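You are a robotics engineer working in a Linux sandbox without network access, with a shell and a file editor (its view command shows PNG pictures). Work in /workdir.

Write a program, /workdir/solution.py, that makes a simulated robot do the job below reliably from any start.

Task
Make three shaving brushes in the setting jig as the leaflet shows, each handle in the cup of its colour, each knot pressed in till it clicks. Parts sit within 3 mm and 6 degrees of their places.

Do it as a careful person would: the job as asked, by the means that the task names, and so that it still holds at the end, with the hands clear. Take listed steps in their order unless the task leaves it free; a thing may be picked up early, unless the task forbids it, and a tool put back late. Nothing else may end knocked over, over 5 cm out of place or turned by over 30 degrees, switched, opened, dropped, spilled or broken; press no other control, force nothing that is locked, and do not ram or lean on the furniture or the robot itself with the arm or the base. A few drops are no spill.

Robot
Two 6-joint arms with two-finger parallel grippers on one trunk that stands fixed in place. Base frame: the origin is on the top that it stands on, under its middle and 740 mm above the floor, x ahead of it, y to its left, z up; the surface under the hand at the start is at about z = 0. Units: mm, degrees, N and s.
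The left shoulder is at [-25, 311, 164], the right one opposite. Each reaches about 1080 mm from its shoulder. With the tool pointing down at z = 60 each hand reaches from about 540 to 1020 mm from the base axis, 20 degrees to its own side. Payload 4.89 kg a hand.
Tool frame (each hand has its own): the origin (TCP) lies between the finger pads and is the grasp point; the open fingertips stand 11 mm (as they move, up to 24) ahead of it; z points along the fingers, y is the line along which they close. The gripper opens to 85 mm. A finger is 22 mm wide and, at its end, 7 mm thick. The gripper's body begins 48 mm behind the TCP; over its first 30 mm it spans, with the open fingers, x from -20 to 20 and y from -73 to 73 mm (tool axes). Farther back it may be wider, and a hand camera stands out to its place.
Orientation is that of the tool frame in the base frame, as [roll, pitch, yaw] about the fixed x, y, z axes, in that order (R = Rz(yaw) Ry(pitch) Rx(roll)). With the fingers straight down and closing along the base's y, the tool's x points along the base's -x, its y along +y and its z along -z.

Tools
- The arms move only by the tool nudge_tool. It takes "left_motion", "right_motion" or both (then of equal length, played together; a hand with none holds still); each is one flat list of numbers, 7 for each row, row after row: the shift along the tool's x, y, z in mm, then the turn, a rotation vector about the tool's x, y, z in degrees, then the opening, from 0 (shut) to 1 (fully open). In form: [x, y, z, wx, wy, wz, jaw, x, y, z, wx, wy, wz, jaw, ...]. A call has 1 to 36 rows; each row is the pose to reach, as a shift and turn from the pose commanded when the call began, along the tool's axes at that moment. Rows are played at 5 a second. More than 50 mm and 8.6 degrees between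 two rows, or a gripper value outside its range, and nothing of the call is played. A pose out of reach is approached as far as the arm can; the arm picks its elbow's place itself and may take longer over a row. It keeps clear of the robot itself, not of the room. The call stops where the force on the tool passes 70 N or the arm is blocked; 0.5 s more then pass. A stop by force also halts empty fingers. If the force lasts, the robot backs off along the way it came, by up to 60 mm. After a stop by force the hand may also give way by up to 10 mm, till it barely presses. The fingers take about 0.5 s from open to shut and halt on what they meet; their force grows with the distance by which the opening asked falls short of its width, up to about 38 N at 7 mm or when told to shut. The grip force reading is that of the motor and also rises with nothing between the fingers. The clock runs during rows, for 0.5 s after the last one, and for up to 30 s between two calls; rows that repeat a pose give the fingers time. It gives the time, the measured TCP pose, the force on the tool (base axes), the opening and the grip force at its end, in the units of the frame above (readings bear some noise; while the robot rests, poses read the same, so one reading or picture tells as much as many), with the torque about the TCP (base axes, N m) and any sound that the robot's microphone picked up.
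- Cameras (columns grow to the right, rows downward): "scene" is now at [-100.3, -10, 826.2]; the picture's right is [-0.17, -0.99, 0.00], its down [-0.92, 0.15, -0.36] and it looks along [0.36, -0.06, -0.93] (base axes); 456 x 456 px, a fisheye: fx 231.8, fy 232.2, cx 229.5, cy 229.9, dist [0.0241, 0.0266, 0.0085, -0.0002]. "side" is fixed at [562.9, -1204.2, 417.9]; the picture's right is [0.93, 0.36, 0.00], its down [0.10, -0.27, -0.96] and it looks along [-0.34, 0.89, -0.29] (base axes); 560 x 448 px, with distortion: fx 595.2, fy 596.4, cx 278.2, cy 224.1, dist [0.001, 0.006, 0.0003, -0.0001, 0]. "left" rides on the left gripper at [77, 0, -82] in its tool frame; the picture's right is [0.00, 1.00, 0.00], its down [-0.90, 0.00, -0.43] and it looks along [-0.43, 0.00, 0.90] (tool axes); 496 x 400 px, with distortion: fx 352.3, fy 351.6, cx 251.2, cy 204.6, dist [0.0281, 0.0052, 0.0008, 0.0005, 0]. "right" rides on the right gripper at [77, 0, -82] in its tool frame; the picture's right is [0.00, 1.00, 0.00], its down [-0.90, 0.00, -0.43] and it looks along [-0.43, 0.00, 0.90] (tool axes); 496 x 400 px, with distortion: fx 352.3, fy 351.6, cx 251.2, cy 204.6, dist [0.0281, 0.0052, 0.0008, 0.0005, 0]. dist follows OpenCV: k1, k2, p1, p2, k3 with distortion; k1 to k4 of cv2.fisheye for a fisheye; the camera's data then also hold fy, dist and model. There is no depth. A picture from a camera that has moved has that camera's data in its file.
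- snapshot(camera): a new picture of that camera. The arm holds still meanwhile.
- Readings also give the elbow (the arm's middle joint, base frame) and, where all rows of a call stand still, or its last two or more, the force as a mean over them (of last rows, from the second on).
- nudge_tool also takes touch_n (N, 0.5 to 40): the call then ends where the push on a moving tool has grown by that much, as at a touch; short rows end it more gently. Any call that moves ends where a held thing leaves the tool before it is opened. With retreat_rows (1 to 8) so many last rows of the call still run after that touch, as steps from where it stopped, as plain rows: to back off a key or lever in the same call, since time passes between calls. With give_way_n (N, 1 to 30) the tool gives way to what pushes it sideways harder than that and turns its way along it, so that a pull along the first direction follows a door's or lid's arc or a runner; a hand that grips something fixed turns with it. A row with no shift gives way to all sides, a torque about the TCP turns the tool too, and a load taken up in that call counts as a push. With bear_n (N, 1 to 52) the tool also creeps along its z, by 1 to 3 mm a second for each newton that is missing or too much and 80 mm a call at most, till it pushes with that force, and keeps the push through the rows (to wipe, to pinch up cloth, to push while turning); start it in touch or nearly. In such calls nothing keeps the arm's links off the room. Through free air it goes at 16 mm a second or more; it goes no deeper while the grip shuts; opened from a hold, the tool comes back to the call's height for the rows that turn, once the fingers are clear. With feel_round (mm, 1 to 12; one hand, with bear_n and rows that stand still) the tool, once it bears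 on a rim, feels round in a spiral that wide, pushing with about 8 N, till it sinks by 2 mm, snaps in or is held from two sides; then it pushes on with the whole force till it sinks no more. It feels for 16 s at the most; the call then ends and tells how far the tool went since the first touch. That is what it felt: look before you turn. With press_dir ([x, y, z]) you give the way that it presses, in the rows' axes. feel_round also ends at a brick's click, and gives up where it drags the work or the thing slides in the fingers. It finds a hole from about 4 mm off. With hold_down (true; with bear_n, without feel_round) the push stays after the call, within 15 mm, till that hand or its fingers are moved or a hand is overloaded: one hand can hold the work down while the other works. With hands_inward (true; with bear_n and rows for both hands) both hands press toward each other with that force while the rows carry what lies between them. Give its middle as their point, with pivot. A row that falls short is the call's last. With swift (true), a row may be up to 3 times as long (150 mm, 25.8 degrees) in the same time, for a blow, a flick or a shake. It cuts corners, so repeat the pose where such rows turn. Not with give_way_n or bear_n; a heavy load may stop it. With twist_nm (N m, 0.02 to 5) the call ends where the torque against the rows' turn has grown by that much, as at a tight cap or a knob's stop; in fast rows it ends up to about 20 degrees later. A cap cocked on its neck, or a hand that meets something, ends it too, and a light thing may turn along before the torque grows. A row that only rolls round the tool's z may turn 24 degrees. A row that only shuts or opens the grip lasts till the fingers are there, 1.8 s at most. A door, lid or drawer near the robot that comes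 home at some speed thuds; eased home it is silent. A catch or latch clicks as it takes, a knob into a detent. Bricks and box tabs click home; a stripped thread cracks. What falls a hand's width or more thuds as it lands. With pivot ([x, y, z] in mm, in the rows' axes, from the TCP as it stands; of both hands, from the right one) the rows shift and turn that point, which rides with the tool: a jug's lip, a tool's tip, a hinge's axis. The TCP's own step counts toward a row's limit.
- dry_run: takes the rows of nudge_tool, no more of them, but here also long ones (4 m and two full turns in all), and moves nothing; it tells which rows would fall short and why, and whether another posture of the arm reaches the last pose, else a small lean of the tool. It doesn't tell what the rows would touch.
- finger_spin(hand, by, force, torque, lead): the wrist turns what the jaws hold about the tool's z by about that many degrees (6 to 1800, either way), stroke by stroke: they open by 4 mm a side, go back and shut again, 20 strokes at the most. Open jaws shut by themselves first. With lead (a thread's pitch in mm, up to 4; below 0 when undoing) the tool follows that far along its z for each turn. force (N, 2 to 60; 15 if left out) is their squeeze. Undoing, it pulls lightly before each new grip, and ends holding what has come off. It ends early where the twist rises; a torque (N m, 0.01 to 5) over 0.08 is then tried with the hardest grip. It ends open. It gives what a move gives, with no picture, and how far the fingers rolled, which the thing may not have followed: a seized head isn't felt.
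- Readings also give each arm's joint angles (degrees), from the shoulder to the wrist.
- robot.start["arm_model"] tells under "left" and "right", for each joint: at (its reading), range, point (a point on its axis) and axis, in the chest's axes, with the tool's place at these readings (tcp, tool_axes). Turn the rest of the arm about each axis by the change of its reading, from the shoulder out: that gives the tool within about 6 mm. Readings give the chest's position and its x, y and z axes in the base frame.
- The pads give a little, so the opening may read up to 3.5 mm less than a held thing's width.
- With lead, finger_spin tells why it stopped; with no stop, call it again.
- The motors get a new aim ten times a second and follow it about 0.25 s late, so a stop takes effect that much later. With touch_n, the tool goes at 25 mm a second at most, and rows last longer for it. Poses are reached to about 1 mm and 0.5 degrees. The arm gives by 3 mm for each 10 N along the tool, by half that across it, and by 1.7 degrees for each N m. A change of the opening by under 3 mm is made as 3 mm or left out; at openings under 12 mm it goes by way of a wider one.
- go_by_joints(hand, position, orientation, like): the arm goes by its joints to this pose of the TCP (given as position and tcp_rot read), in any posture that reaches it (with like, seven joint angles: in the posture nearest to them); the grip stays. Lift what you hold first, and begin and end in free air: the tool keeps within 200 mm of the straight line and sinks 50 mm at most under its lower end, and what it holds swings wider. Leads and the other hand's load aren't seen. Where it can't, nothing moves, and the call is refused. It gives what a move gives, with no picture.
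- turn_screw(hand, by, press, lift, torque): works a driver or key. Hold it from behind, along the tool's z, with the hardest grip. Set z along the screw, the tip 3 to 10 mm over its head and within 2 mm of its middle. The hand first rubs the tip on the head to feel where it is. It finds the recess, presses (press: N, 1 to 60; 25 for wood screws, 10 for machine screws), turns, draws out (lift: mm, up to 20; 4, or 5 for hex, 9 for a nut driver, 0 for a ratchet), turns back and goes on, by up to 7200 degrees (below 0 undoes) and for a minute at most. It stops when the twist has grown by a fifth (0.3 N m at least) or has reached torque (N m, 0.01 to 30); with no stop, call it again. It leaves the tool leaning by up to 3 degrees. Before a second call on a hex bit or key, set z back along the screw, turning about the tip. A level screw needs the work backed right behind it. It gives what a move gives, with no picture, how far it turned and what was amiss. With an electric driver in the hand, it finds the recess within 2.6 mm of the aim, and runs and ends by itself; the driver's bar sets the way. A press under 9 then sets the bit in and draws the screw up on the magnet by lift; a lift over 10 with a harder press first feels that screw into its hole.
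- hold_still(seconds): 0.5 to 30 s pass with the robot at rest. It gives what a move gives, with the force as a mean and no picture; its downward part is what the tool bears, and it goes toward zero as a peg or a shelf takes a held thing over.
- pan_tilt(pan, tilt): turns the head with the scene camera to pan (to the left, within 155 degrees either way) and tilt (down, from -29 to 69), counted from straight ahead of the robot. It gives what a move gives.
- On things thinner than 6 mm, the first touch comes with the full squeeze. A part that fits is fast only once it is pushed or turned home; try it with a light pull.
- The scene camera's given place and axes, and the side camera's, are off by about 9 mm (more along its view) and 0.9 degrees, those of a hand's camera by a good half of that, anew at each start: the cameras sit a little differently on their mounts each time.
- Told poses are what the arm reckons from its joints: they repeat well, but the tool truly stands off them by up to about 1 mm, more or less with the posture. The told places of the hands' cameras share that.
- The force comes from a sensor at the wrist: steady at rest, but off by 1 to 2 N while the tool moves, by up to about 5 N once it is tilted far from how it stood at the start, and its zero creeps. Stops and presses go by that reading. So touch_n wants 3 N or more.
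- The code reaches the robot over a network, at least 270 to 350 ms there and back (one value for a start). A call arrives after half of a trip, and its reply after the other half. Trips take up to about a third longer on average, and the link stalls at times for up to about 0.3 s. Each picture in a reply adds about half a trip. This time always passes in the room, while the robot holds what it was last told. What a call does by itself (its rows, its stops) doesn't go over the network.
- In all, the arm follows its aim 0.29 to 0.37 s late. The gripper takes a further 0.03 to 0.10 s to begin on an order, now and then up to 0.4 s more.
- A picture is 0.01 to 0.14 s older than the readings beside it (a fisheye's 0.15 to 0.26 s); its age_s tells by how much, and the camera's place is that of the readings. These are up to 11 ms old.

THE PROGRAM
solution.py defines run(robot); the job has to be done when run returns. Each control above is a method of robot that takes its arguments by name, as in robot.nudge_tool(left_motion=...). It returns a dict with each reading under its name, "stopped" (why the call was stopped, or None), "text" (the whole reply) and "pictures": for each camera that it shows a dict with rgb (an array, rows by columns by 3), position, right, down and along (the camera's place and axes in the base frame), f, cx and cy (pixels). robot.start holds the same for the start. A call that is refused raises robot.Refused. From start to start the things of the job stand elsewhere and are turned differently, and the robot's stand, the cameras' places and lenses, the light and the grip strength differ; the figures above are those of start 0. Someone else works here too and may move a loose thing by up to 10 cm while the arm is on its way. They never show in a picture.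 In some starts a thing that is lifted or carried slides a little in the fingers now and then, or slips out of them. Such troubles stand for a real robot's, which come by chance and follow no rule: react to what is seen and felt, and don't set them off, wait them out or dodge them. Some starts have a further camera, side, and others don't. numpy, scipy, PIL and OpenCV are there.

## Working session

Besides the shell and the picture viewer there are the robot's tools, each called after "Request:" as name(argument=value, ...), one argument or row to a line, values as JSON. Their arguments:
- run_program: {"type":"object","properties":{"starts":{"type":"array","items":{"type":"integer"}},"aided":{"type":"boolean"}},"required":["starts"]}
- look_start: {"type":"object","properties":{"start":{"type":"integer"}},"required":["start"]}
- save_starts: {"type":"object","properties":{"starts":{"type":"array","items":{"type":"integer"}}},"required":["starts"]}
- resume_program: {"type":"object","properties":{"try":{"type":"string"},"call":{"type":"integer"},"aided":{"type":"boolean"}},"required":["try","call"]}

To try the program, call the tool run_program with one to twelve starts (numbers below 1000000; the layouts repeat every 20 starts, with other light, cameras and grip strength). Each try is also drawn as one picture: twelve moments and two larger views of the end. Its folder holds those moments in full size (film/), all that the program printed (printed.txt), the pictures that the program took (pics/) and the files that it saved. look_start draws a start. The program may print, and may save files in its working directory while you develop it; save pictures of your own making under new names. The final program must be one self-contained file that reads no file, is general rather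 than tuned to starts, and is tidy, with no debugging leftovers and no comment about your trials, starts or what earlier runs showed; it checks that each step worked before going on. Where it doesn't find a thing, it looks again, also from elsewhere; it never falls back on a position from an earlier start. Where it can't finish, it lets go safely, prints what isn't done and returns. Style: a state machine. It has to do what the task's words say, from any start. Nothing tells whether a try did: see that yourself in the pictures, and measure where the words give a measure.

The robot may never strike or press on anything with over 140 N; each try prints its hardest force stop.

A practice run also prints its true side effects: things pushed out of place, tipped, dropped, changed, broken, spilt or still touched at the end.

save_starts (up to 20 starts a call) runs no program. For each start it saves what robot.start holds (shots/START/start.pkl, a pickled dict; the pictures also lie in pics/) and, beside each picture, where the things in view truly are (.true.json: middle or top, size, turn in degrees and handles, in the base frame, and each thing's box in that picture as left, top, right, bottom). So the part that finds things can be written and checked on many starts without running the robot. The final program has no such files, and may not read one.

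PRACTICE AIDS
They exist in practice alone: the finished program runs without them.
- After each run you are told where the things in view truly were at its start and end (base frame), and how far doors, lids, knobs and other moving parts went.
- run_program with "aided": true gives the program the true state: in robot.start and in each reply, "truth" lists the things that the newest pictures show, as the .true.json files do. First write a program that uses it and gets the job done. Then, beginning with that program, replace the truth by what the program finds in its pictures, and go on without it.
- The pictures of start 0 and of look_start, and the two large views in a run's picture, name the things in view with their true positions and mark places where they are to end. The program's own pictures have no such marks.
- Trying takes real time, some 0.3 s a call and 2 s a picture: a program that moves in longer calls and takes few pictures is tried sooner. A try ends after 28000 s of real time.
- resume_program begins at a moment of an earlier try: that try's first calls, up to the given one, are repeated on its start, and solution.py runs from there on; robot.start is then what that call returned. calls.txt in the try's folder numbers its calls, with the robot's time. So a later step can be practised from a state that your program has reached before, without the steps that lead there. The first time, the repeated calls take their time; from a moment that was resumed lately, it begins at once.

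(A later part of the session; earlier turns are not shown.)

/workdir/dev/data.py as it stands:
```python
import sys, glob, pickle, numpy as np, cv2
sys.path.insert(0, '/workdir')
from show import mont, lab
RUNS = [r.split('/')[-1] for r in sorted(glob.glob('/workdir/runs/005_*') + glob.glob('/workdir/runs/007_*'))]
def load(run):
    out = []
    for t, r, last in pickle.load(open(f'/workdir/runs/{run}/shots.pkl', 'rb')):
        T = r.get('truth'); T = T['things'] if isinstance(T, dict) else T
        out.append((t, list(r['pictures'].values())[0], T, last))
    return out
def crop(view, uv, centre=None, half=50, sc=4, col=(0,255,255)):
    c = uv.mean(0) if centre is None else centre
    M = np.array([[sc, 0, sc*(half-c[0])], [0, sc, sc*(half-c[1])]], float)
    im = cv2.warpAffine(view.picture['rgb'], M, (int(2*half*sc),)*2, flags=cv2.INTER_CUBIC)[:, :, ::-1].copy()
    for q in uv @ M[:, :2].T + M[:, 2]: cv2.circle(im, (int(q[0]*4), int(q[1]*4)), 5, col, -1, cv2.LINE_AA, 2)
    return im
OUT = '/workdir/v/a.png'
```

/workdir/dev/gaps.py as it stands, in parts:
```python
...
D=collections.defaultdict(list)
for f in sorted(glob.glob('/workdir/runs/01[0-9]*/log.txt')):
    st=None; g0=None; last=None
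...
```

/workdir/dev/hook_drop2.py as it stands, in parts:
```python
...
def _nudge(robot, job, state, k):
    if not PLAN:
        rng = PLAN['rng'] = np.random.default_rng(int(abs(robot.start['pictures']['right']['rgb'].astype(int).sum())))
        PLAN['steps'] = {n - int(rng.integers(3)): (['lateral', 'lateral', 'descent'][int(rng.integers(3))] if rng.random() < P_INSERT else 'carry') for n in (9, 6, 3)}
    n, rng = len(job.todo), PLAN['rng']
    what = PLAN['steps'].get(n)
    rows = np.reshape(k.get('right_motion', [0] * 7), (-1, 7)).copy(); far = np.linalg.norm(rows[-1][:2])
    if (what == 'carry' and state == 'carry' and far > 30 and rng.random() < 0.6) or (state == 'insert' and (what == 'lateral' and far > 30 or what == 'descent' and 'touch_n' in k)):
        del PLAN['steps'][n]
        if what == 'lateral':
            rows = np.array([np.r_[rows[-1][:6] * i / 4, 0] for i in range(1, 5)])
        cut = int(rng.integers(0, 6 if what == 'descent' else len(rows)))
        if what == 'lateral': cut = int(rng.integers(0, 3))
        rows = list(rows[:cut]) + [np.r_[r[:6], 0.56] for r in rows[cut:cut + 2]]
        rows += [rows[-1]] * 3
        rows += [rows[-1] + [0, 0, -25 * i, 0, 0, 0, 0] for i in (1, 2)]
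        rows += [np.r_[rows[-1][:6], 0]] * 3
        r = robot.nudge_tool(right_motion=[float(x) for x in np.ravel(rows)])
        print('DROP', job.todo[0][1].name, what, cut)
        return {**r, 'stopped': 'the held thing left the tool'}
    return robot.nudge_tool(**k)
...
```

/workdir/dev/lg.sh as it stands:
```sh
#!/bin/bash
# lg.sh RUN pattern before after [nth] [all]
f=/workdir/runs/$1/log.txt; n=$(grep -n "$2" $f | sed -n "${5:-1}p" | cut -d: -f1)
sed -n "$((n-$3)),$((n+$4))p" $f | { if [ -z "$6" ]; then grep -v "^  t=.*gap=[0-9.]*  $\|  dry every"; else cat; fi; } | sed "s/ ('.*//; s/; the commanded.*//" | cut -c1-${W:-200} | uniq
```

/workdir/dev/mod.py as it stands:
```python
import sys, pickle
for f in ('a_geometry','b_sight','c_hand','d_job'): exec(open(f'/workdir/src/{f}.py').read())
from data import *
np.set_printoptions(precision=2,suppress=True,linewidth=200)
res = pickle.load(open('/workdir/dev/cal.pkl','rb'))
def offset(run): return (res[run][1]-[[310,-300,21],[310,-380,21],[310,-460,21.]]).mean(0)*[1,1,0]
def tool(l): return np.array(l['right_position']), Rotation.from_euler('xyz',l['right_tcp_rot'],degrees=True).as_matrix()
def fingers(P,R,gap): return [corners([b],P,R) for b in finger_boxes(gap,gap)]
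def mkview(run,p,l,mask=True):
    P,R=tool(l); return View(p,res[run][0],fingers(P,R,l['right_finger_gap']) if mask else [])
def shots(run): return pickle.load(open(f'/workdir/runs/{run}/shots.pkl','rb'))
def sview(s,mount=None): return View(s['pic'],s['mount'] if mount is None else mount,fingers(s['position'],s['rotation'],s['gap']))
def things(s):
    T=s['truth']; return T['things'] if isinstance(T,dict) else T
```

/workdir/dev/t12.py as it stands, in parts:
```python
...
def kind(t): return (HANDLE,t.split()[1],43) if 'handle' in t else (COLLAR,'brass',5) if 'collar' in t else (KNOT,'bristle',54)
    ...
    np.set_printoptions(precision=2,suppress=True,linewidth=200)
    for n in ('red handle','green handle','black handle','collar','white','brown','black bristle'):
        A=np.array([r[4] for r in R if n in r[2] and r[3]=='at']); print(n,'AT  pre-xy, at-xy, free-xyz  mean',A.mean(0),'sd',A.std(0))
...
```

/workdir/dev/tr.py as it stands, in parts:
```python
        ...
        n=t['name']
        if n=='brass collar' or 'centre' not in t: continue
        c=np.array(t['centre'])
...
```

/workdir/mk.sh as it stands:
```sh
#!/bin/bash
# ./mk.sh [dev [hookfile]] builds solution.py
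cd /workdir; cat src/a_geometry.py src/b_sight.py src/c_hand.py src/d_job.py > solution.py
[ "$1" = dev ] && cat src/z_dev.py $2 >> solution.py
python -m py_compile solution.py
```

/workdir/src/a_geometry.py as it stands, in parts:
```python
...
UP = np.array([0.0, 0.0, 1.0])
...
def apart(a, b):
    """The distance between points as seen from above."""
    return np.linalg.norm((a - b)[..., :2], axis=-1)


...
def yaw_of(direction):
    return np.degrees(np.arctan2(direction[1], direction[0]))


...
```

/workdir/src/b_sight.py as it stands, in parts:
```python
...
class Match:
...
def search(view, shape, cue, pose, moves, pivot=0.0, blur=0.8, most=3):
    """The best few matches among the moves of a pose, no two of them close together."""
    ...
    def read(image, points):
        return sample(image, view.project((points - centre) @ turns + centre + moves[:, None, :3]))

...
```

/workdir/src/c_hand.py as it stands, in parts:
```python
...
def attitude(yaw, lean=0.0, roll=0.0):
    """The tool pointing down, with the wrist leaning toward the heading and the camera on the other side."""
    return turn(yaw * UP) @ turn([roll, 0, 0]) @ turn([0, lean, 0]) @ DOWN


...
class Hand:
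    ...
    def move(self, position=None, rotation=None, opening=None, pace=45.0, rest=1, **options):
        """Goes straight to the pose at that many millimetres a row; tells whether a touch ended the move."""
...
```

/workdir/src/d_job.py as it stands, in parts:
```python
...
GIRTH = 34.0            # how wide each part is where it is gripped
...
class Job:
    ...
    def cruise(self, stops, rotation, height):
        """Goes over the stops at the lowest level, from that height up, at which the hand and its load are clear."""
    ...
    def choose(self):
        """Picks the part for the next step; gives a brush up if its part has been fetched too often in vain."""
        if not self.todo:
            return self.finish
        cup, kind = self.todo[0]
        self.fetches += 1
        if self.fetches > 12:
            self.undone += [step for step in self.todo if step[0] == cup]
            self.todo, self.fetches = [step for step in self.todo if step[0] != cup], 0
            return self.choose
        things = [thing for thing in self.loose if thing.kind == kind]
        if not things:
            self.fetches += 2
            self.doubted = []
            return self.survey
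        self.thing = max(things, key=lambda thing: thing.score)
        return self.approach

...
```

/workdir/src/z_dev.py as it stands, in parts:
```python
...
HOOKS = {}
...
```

```bash
cd /workdir/dev && cat > t42.py <<'E'
from mod import *
import glob,os
HOME={'black handle':[(390,-180)],'red handle':[(250,-180)],'green handle':[(320,-180)],'brass collar':[(250,-105),(320,-105),(390,-105)]}
out=[]
for d in sorted(glob.glob('/workdir/runs/0*_start*')):
    if int(os.path.basename(d)[:3])<8 or not os.path.exists(d+'/log.txt'): continue
    try: S=shots(os.path.basename(d))
    except Exception: continue
    log=open(d+'/log.txt').read()
    # index of first snapshot after a slip
    k=log.find('left the tool'); first=len(S)
    if k>0:
        import re
        m=re.search(r'SNAP (\d+)',log[k:]); first=int(m.group(1)) if m else len(S)
    seen=set()
    for s in S[:first]:
        if not isinstance(s,dict) or s['state'] not in('approach','survey','grasp') or not s['truth']: continue
        for t in things(s):
            if t['name'] in HOME and 'centre' in t:
                c=np.array(t['centre'])
                if c[2]>42 or (abs(c[0]-310)<5 and c[1]<-290): continue
                dd=min(np.hypot(*(c[:2]-h)) for h in HOME[t['name']])
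                if dd>5 and t['name'] not in seen:
                    seen.add(t['name']); out.append((os.path.basename(d),t['name'],c.round().tolist(),round(dd),t.get('tilt')))
for o in out: print(*o)
E
python t42.py
```

```text
009_start14 red handle [211.0, -240.0, 37.0] 72 0
010_start12 black handle [412.0, -203.0, 37.0] 32 0
016_start16 red handle [237.0, -239.0, 37.0] 60 0
017_start11 black handle [417.0, -247.0, 37.0] 72 0
```

```bash
cd /workdir/dev && cat > t43.py <<'E'
import glob,os,re,numpy as np
H=[(x,y) for x in (250,320,390) for y in (-180,-105,-595)]
n=0
for d in sorted(glob.glob('/workdir/runs/0*_start*')):
    if not os.path.exists(d+'/log.txt'): continue
    n+=1; st=None; got=None
    for l in open(d+'/log.txt'):
        if 'left the tool' in l or l.startswith(('set_down','put_down')): break
        if l[0] not in ' =T':
            if l.startswith('grasp') and got is not None:
                dd=min(np.hypot(*(got[:2]-h)) for h in H)
                if dd>5: print(os.path.basename(d),l.strip(),got,round(dd)); break
            st=l.split()[0]
        if st=='approach' and l.startswith('= ['): got=np.array(l[3:].split(']')[0].split(),float)
print(n)
E
python t43.py
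```

```text
009_start14 grasp ('red', 'red handle') [ 210.2 -238.8    8.4] 71
010_start12 grasp ('black', 'white knot') [ 305.2 -297.8   70. ] 119
016_start16 grasp ('red', 'red handle') [ 236.3 -239.3    9.5] 61
017_start11 grasp ('black', 'black handle') [ 416.7 -246.6    9.4] 72
75
```

```bash
cd /workdir/dev && cat > t43.py <<'E'
import glob,os,re,numpy as np
H=[(x,y) for x in (250,320,390) for y in (-180,-105,-595)]
for d in sorted(glob.glob('/workdir/runs/0*_start*')):
    if not os.path.exists(d+'/log.txt'): continue
    st=None; got=None; prev=None; tr=None
    for l in open(d+'/log.txt'):
        if l.startswith('TROUBLE') and ('no longer' in l or 'between' in l or 'met some' in l or 'not in the grip' in l): tr=l.strip()[8:50]; prev=got
        if l[0] not in ' =T':
            if l.startswith('grasp') and tr and got is not prev:
                print(os.path.basename(d),tr,prev,'->',got); tr=None
            st=l.split()[0]
        if st=='approach' and l.startswith('= ['): got=np.array(l[3:].split(']')[0].split(),float).round()
E
python t43.py
```

```text
010_start12 the white knot is no longer where it was s [ 320. -593.    9.] -> [ 305. -298.   70.]
010_start12 the white knot is no longer where it was s [ 305. -298.   70.] -> [ 390. -593.    9.]
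012_start5 the red handle is not between the fingers [ 250. -180.    9.] -> [ 223. -276.    9.]
012_start7 the collar is not between the fingers [ 320. -105.    9.] -> [380. -94.   9.]
012_start7 the white knot is no longer where it was s [184. -42.   6.] -> [191. -86.   6.]
012_start7 the white knot is no longer where it was s [191. -86.   6.] -> [ 390. -595.    9.]
013_start5 the red handle is not between the fingers [ 499. -278.   27.] -> [ 509. -282.   20.]
013_start5 the fingers met something on their way to  [ 509. -282.   20.] -> [ 509. -284.   20.]
013_start5 the fingers met something on their way to  [ 509. -284.   20.] -> [ 509. -284.   19.]
013_start5 the collar is not between the fingers [ 390. -105.    9.] -> [ 380. -163.    9.]
014_start2 the collar is not between the fingers [ 362. -379.    9.] -> [ 362. -379.    9.]
014_start2 the collar is not between the fingers [ 362. -379.    9.] -> [ 362. -378.    9.]
014_start2 the collar is not between the fingers [ 362. -378.    9.] -> [ 362. -379.    9.]
014_start2 the collar is not between the fingers [ 362. -379.    9.] -> [ 362. -379.    9.]
015_start1 the fingers met something on their way to  [185. -24.   8.] -> [187. -26.  10.]
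015_start1 the fingers met something on their way to  [187. -26.  10.] -> [ 391. -594.   10.]
015_start13 the red handle is no longer where it was s [ 401. -202.    8.] -> [ 295. -224.    8.]
015_start18 the white knot is not between the fingers [ 346. -469.   30.] -> [ 350. -466.   25.]
015_start18 the white knot is not in the grip [ 345. -467.   34.] -> [ 390. -594.    9.]
015_start19 the brown knot is not between the fingers [ 403. -603.   11.] -> [ 391. -594.   10.]
015_start2 the fingers met something on their way to  [ 322. -106.    3.] -> [ 320. -105.    9.]
015_start4 the collar is not between the fingers [ 390. -105.    9.] -> [ 431. -185.    9.]
016_start1 the green handle is not between the finger [ 320. -179.   10.] -> [ 264. -182.   10.]
016_start12 the collar is no longer where it was seen [ 390. -104.    9.] -> [ 320. -595.    9.]
016_start16 the red handle is not between the fingers [ 250. -180.   10.] -> [ 236. -239.   10.]
016_start2 the fingers met something on their way to  [ 254. -106.    0.] -> [ 250. -105.    9.]
017_start10 the green handle is not between the finger [ 320. -180.    9.] -> [ 404. -207.    9.]
017_start11 the black handle is no longer where it was None -> [ 417. -247.    9.]
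017_start5 the collar is not between the fingers [ 320. -105.    9.] -> [368. -45.   9.]
018_start13 the red handle is not between the fingers [ 360. -380.   24.] -> [ 471. -427.   26.]
```

```bash
cd /workdir && cat > dev/hook_place.py <<'E'
SETS = [{9: (478, -180), 8: (192, -262), 7: (290, -228), 6: (478, -105), 5: (193, -190), 4: (320, -8)},
        {9: (365, -275), 8: (252, -279), 7: (250, -245), 6: (470, -160), 5: (262, -200), 4: (193, -50)},
        {9: (355, -140), 8: (285, -140), 7: (356, -262), 6: (356, -105), 5: (330, -203), 4: (200, -185)}]
DONE = {}
def _grasp(job, f):
    n = len(job.todo)
    if 'set' not in DONE: DONE['set'] = SETS[int(job.hand.robot.start['pictures']['right']['rgb'].astype(int).sum()) % 3]
    spot = DONE['set'].get(n)
    if spot is None or n in DONE: return f()
    DONE[n] = 1; hand = job.hand; spot = np.array([*spot, job.floor])
    near = apart(spot, hand.base) < 262
    rot = attitude(yaw_of(spot - hand.base), 25) if near else attitude(job.yaw + (90 if abs(spot[0] - 310) < 75 and spot[1] < -255 else 0) * 0, 0)
    job.grips = lambda: [(0, rot, job.thing.kind.grip, GIRTH)]
    try: f()
    finally: del job.grips
    position = spot - rot @ job.load.foot
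    job.cruise([position], rot, position[2] + 40)
    hand.move(position + 15 * UP, pace=15); hand.move(position - 5 * UP, pace=2.5, touch_n=5)
    hand.move(hand.position, opening=44, rest=2); job.load = None
    hand.move(hand.aim + 60 * UP, pace=15)
    print('PLACED', job.thing.kind.name, spot[:2])
    return job.survey
HOOKS['grasp'] = _grasp
E
./mk.sh dev dev/hook_place.py
```

```text
(no output)
```

Request:
run_program(
  starts=[0,3,7,14,16],
  aided=true,
)

```text
start 0: the program ran to its end; ended at 811 s after 524 calls; force stops 0; side effects: none; picture: runs/019_start0/film.png
truly, at the start (base frame, mm): black handle middle [390.0, -180.0, 37.0], turned -90.0 degrees; brass collar middle [250.0, -105.0, 14.0], turned -90.0 degrees; red handle middle [250.0, -180.0, 37.0], turned -90.0 degrees; brass collar middle [320.0, -105.0, 14.0], turned -90.0 degrees; green handle middle [320.0, -180.0, 37.0], turned -90.0 degrees; brass collar middle [390.0, -105.0, 14.0], turned -90.0 degrees; white bristle knot middle [320.0, -595.0, 42.0], turned -90.0 degrees; brown bristle knot middle [390.0, -595.0, 42.0], turned -90.0 degrees; black bristle knot middle [250.0, -595.0, 42.0], turned -90.0 degrees; leaflet middle [610.0, -345.0, 133.0], turned -91.0 degrees; blue work t-shirt middle [107.0, -1003.0, 44.0], its own corners (two of the hem, then the upper outer ends) [[116.0, -1097.0, 3.0], [89.0, -993.0, 2.0], [236.0, -1084.0, 12.0], [48.0, -1072.0, 1.0]], the middle of its top edge [140.0, -893.0, 5.0], 12% lying open; setting jig middle [310.0, -380.0, 21.0], turned -90.0 degrees; shaving brush kit board middle [335.0, -380.0, 11.0], turned -90.0 degrees
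truly, at the end (base frame, mm): black handle middle [310.0, -299.0, 49.0], turned -90.0 degrees; brass collar middle [310.0, -381.0, 70.0], turned -90.0 degrees; red handle middle [310.0, -381.0, 49.0], turned -55.0 degrees; brass collar middle [310.0, -460.0, 70.0], turned -90.0 degrees; green handle middle [310.0, -460.0, 49.0], turned -75.0 degrees; brass collar middle [309.0, -299.0, 70.0], turned -88.0 degrees; white bristle knot middle [310.0, -299.0, 98.0], turned -90.0 degrees; brown bristle knot middle [310.0, -381.0, 98.0], turned -90.0 degrees; black bristle knot middle [310.0, -460.0, 98.0], turned -90.0 degrees; setting jig middle [310.0, -380.0, 21.0], turned -90.0 degrees; shaving brush kit board middle [335.0, -380.0, 11.0], turned -90.0 degrees; leaflet middle [610.0, -345.0, 133.0], turned -91.0 degrees
PLACED black handle [ 478. -180.]
grasp: stopped in row 5 (right hand): the held thing left the tool; the commanded pose is now the measured one
PLACED green handle [ 290. -228.]
PLACED collar [ 478. -105.]
PLACED collar [ 193. -190.]
PLACED collar [320.  -8.]

start 3: the program ran to its end; ended at 835 s after 482 calls; force stops 0; side effects: none; picture: runs/019_start3/film.png
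truly, at the start (base frame, mm): black handle middle [390.0, -180.0, 37.0], turned -90.0 degrees; brass collar middle [250.0, -105.0, 14.0], turned -90.0 degrees; red handle middle [250.0, -180.0, 37.0], turned -90.0 degrees; brass collar middle [320.0, -105.0, 14.0], turned -90.0 degrees; green handle middle [320.0, -180.0, 37.0], turned -90.0 degrees; brass collar middle [390.0, -105.0, 14.0], turned -90.0 degrees; white bristle knot middle [320.0, -595.0, 42.0], turned -90.0 degrees; brown bristle knot middle [390.0, -595.0, 42.0], turned -90.0 degrees; black bristle knot middle [250.0, -595.0, 42.0], turned -90.0 degrees; blue work t-shirt middle [107.0, -1003.0, 44.0], its own corners (two of the hem, then the upper outer ends) [[116.0, -1097.0, 3.0], [89.0, -993.0, 2.0], [236.0, -1084.0, 12.0], [48.0, -1072.0, 1.0]], the middle of its top edge [140.0, -893.0, 5.0], 12% lying open; setting jig middle [310.0, -380.0, 21.0], turned -90.0 degrees; shaving brush kit board middle [335.0, -380.0, 11.0], turned -90.0 degrees
truly, at the end (base frame, mm): black handle middle [311.0, -300.0, 49.0], turned -90.0 degrees; brass collar middle [310.0, -300.0, 70.0], turned -90.0 degrees; red handle middle [310.0, -380.0, 49.0], turned -91.0 degrees; brass collar middle [311.0, -460.0, 70.0], turned -88.0 degrees; green handle middle [311.0, -460.0, 49.0], turned 1.0 degrees; brass collar middle [310.0, -380.0, 70.0], turned -88.0 degrees; white bristle knot middle [311.0, -300.0, 98.0], turned -98.0 degrees; brown bristle knot middle [310.0, -380.0, 98.0], turned -90.0 degrees; black bristle knot middle [311.0, -460.0, 98.0], turned -90.0 degrees; setting jig middle [310.0, -380.0, 21.0], turned -90.0 degrees; shaving brush kit board middle [335.0, -380.0, 11.0], turned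 -90.0 degrees; leaflet middle [616.0, -392.0, 133.0], turned -90.0 degrees
PLACED black handle [ 355. -140.]
PLACED red handle [ 285. -140.]
PLACED green handle [ 356. -262.]
set_down green handle
PLACED collar [ 356. -105.]
PLACED collar [ 330. -203.]
grasp: stopped in row 6 (right hand): the held thing left the tool; the commanded pose is now the measured one

start 7: the program ran to its end; ended at 959 s after 517 calls; force stops 0; side effects: none; picture: runs/019_start7/film.png
truly, at the start (base frame, mm): black handle middle [390.0, -180.0, 37.0], turned -90.0 degrees; brass collar middle [250.0, -105.0, 14.0], turned -90.0 degrees; red handle middle [250.0, -180.0, 37.0], turned -90.0 degrees; brass collar middle [320.0, -105.0, 14.0], turned -90.0 degrees; green handle middle [320.0, -180.0, 37.0], turned -90.0 degrees; brass collar middle [390.0, -105.0, 14.0], turned -90.0 degrees; white bristle knot middle [320.0, -595.0, 42.0], turned -90.0 degrees; brown bristle knot middle [390.0, -595.0, 42.0], turned -90.0 degrees; black bristle knot middle [250.0, -595.0, 42.0], turned -90.0 degrees; leaflet middle [605.0, -364.0, 133.0], turned -91.0 degrees; setting jig middle [310.0, -380.0, 21.0], turned -90.0 degrees; shaving brush kit board middle [335.0, -380.0, 11.0], turned -90.0 degrees
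truly, at the end (base frame, mm): black handle middle [310.0, -300.0, 49.0], turned -89.0 degrees; brass collar middle [309.0, -460.0, 70.0], turned -89.0 degrees; red handle middle [310.0, -379.0, 49.0], turned -90.0 degrees; brass collar middle [310.0, -300.0, 70.0], turned -90.0 degrees; green handle middle [309.0, -460.0, 49.0], turned -90.0 degrees; brass collar middle [310.0, -379.0, 70.0], turned -89.0 degrees; white bristle knot middle [310.0, -300.0, 98.0], turned -90.0 degrees; brown bristle knot middle [310.0, -379.0, 98.0], turned -90.0 degrees; black bristle knot middle [309.0, -460.0, 98.0], turned -90.0 degrees; setting jig middle [310.0, -380.0, 21.0], turned -90.0 degrees; shaving brush kit board middle [335.0, -380.0, 11.0], turned -90.0 degrees; leaflet middle [605.0, -364.0, 133.0], turned -91.0 degrees
PLACED black handle [ 365. -275.]
set_down black handle
PLACED red handle [ 252. -279.]
PLACED green handle [ 250. -245.]
PLACED collar [ 470. -160.]
PLACED collar [ 262. -200.]
PLACED collar [193. -50.]

start 14: the program ran to its end; ended at 822 s after 536 calls; force stops 0; side effects: none; picture: runs/019_start14/film.png
truly, at the start (base frame, mm): black handle middle [390.0, -180.0, 37.0], turned -90.0 degrees; brass collar middle [250.0, -105.0, 14.0], turned -90.0 degrees; red handle middle [250.0, -180.0, 37.0], turned -90.0 degrees; brass collar middle [320.0, -105.0, 14.0], turned -90.0 degrees; green handle middle [320.0, -180.0, 37.0], turned -90.0 degrees; brass collar middle [390.0, -105.0, 14.0], turned -90.0 degrees; white bristle knot middle [320.0, -595.0, 42.0], turned -90.0 degrees; brown bristle knot middle [390.0, -595.0, 42.0], turned -90.0 degrees; black bristle knot middle [250.0, -595.0, 42.0], turned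 -90.0 degrees; blue work t-shirt middle [107.0, -1003.0, 44.0], its own corners (two of the hem, then the upper outer ends) [[116.0, -1097.0, 3.0], [89.0, -993.0, 2.0], [236.0, -1084.0, 12.0], [48.0, -1072.0, 1.0]], the middle of its top edge [140.0, -893.0, 5.0], 12% lying open
truly, at the end (base frame, mm): black handle middle [310.0, -300.0, 49.0], turned -90.0 degrees; brass collar middle [309.0, -380.0, 70.0], turned -90.0 degrees; red handle middle [310.0, -380.0, 49.0], turned -134.0 degrees; brass collar middle [309.0, -300.0, 70.0], turned -90.0 degrees; green handle middle [310.0, -460.0, 49.0], turned -75.0 degrees; brass collar middle [309.0, -461.0, 70.0], turned -89.0 degrees; white bristle knot middle [310.0, -300.0, 98.0], turned -90.0 degrees; brown bristle knot middle [310.0, -380.0, 98.0], turned -90.0 degrees; black bristle knot middle [310.0, -460.0, 98.0], turned -90.0 degrees; setting jig middle [310.0, -380.0, 21.0], turned -90.0 degrees; shaving brush kit board middle [335.0, -380.0, 11.0], turned -90.0 degrees; leaflet middle [610.0, -406.0, 133.0], turned -89.0 degrees
PLACED black handle [ 478. -180.]
PLACED red handle [ 192. -262.]
PLACED green handle [ 290. -228.]
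PLACED collar [ 478. -105.]
PLACED collar [ 193. -190.]
PLACED collar [320.  -8.]

start 16: the program ran to its end; ended at 790 s after 484 calls; force stops 0; side effects: none; picture: runs/019_start16/film.png
truly, at the start (base frame, mm): black handle middle [390.0, -180.0, 37.0], turned -90.0 degrees; brass collar middle [250.0, -105.0, 14.0], turned -90.0 degrees; red handle middle [250.0, -180.0, 37.0], turned -90.0 degrees; brass collar middle [320.0, -105.0, 14.0], turned -90.0 degrees; green handle middle [320.0, -180.0, 37.0], turned -90.0 degrees; brass collar middle [390.0, -105.0, 14.0], turned -90.0 degrees; white bristle knot middle [320.0, -595.0, 42.0], turned -90.0 degrees; brown bristle knot middle [390.0, -595.0, 42.0], turned -90.0 degrees; black bristle knot middle [250.0, -595.0, 42.0], turned -90.0 degrees; leaflet middle [613.0, -401.0, 133.0], turned -89.0 degrees; setting jig middle [310.0, -380.0, 21.0], turned -90.0 degrees; shaving brush kit board middle [335.0, -380.0, 11.0], turned -90.0 degrees; blue work t-shirt middle [107.0, -1003.0, 44.0], its own corners (two of the hem, then the upper outer ends) [[116.0, -1097.0, 3.0], [89.0, -993.0, 2.0], [236.0, -1084.0, 12.0], [48.0, -1072.0, 1.0]], the middle of its top edge [140.0, -893.0, 5.0], 12% lying open
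truly, at the end (base frame, mm): black handle middle [311.0, -300.0, 49.0], turned -89.0 degrees; brass collar middle [309.0, -460.0, 70.0], turned -88.0 degrees; red handle middle [309.0, -380.0, 49.0], turned -90.0 degrees; brass collar middle [309.0, -379.0, 70.0], turned -90.0 degrees; green handle middle [309.0, -460.0, 49.0], turned -98.0 degrees; brass collar middle [310.0, -300.0, 70.0], turned -90.0 degrees; white bristle knot middle [311.0, -300.0, 98.0], turned -90.0 degrees; brown bristle knot middle [309.0, -380.0, 98.0], turned -90.0 degrees; black bristle knot middle [309.0, -460.0, 98.0], turned -90.0 degrees; setting jig middle [310.0, -380.0, 21.0], turned -90.0 degrees; shaving brush kit board middle [335.0, -380.0, 11.0], turned -90.0 degrees; leaflet middle [613.0, -401.0, 133.0], turned -89.0 degrees
PLACED black handle [ 365. -275.]
set_down black handle
PLACED red handle [ 252. -279.]
PLACED green handle [ 250. -245.]
PLACED collar [ 470. -160.]
PLACED collar [ 262. -200.]
PLACED collar [193. -50.]
```

```bash
cd /workdir/dev && W=170 ./lg.sh 019_start0 "left the tool" 6 14 1 all; echo; W=170 ./lg.sh 019_start3 "left the tool" 6 14 1 all; grep -c back_off ../runs/01[789]*/log.txt | grep -v ":0"
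```

```text
  t=222.2 n=3 p=[261.9, -165.4, 92.9] r=[-179.8, -25.1, -129.9] F=[2.3, 0.4, 1.1] gap=52.0  
  t=225.7 n=13 p=[250.1, -180.5, 52.4] r=[-179.8, -25.1, -129.9] F=[1.8, 1.0, 1.2] gap=52.0  
  SNAP 27
  ~ locate [ 249.7 -179.9    9.6] tilt 0 e 0.72 m 0.84
  t=228.2 n=4 p=[250.2, -180.3, 52.8] r=[-179.8, -25.1, -129.9] F=[2.1, 1.1, 1.0] gap=33.6  
  t=229.6 n=2 p=[250.1, -180.5, 92.5] r=[-179.8, -25.1, -129.9] F=[2.0, 0.9, 0.0] gap=33.6  
  t=231.7 n=5 p=[191.9, -262.4, 92.4] r=[180.0, -24.9, -129.9] F=[2.5, 1.6, 1.0] gap=0.0 stopped in row 5 (right hand): the held thing left the tool
TROUBLE stopped in row 5 (right hand): the held thing left the tool
recover
  t=233.2 n=3 p=[192.0, -262.3, 92.4] r=[-179.9, -24.9, -129.9] F=[2.2, 1.3, 0.8] gap=0.0  
  dry every row is in reach
  t=235.0 n=3 p=[200.1, -253.1, 119.6] r=[-179.9, -24.9, -129.9] F=[1.6, 0.7, 0.7] gap=0.0  
survey
  t=236.5 n=3 p=[200.3, -252.7, 199.5] r=[-179.9, -24.9, -129.9] F=[1.7, 0.8, 0.6] gap=0.0  
  t=238.5 n=2 p=[200.3, -252.7, 199.4] r=[-179.9, -24.9, -129.9] F=[1.8, 0.8, 0.4] gap=85.2  
  t=241.2 n=9 p=[356.2, -190.4, 254.2] r=[-180.0, -20.0, 180.0] F=[0.6, 0.5, -0.1] gap=85.2  
  SNAP 28
  t=248.2 n=7 p=[355.3, -420.4, 254.6] r=[179.9, -19.9, -180.0] F=[0.6, 0.7, -0.1] gap=85.2  
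  SNAP 29
= green handle [320.0, -180.0, 37.0] 0 2.64; red handle [196.0, -253.0, 37.0] 0 2.63; collar [389.0, -105.0, 15.0] 0 2.59; collar [319.0, -105.0, 15.0] 0 2.45; collar [24
choose

  t=603.9 n=3 p=[321.0, -104.0, 78.0] r=[180.0, 0.0, 179.7] F=[0.7, -0.9, 0.3] gap=52.4  
  t=607.5 n=13 p=[321.4, -103.8, 32.6] r=[180.0, 0.0, 179.7] F=[0.4, -0.6, 0.0] gap=52.4  
  SNAP 68
  ~ locate [ 321.2 -104.1    8.7] tilt 0 e 0.87 m 0.54
  t=610.4 n=4 p=[321.5, -103.7, 32.8] r=[180.0, 0.0, 179.7] F=[0.1, -0.6, 0.5] gap=33.5  
  t=611.8 n=2 p=[321.6, -103.6, 72.8] r=[179.9, 0.0, 179.7] F=[0.2, -0.3, -0.6] gap=33.5  
  t=614.2 n=6 p=[200.6, -185.3, 72.5] r=[179.9, -0.2, -179.8] F=[0.1, -0.5, -0.3] gap=0.0 stopped in row 6 (right hand): the held thing left the tool
TROUBLE stopped in row 6 (right hand): the held thing left the tool
recover
  t=615.9 n=3 p=[200.7, -185.2, 72.5] r=[179.9, -0.2, -179.8] F=[0.6, -0.5, -0.3] gap=0.0  
  dry every row is in reach
  t=618.0 n=4 p=[200.7, -185.2, 102.3] r=[179.9, -0.2, -179.8] F=[0.2, -0.2, -1.0] gap=0.0  
survey
  t=619.8 n=4 p=[200.4, -185.4, 198.5] r=[179.9, -0.2, -179.8] F=[0.3, -0.3, -0.5] gap=0.0  
  t=621.8 n=2 p=[200.4, -185.4, 198.4] r=[179.9, -0.2, -179.8] F=[0.1, -0.2, -0.4] gap=85.2  
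  t=623.8 n=5 p=[356.1, -189.9, 253.1] r=[-179.9, -20.2, -180.0] F=[-0.8, -0.5, -0.1] gap=85.2  
  SNAP 69
  t=628.6 n=7 p=[355.5, -420.2, 253.7] r=[180.0, -20.0, 179.8] F=[0.0, -0.2, -0.4] gap=85.2  
  SNAP 70
= collar [201.0, -185.0, 14.0] 0 2.41; brown knot [391.0, -596.0, 42.0] 0 2.10; black knot [251.0, -596.0, 42.0] 0 1.90; white knot [321.0, -596.0, 42.0] 0 1.64
choose
../runs/018_start8/log.txt:1
../runs/019_start7/log.txt:1
```

```bash
cd /workdir && ./mk.sh; wc -l solution.py; grep -n -i "trial\|open(\|pickle\|print(\|truth" solution.py; sed -n 1,22p solution.py; grep -n "^# ====" -B2 -A2 solution.py | head -40; cp solution.py v/solution_final1.py
```

```text
1210 solution.py
739:                print(f"{state.__name__}: {trouble}")
745:            print(f"Not done: the {kind.name} of the brush in the {cup} cup")
"""Makes three shaving brushes in the setting jig, with the right arm and the camera on its hand.

Parts and cups are found by matching their outlines and colours in the pictures. Each part is fetched, measured in the
fingers together with its seat, lowered by touch and then checked by sight; a knot is pressed till its click is heard.
Units are mm, degrees and N. The file has four sections: geometry, sight, the hand, and the job's state machine.
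"""
from dataclasses import dataclass
from functools import cached_property
from itertools import combinations, pairwise, product

import cv2
import numpy as np
from scipy.optimize import least_squares
from scipy.spatial.distance import cdist
from scipy.spatial.transform import Rotation

# ====================================================================== geometry

UP = np.array([0.0, 0.0, 1.0])
FLAT = np.array([1.0, 1.0, 0.0])


15-from scipy.spatial.transform import Rotation
16-
17:# ====================================================================== geometry
18-
19-UP = np.array([0.0, 0.0, 1.0])
--
172-
173-
174:# ====================================================================== sight
175-
176-# A move is a shift and a rotation vector. A slack's rows are the moves that a fit may make, at their likely sizes.
--
451-
452-
453:# ====================================================================== the hand
454-
455-DOWN = np.diag([-1.0, 1.0, -1.0])               # the tool's axes with the fingers straight down
--
595-
596-
597:# ====================================================================== the job
598-
599-@dataclass(frozen=True)
```

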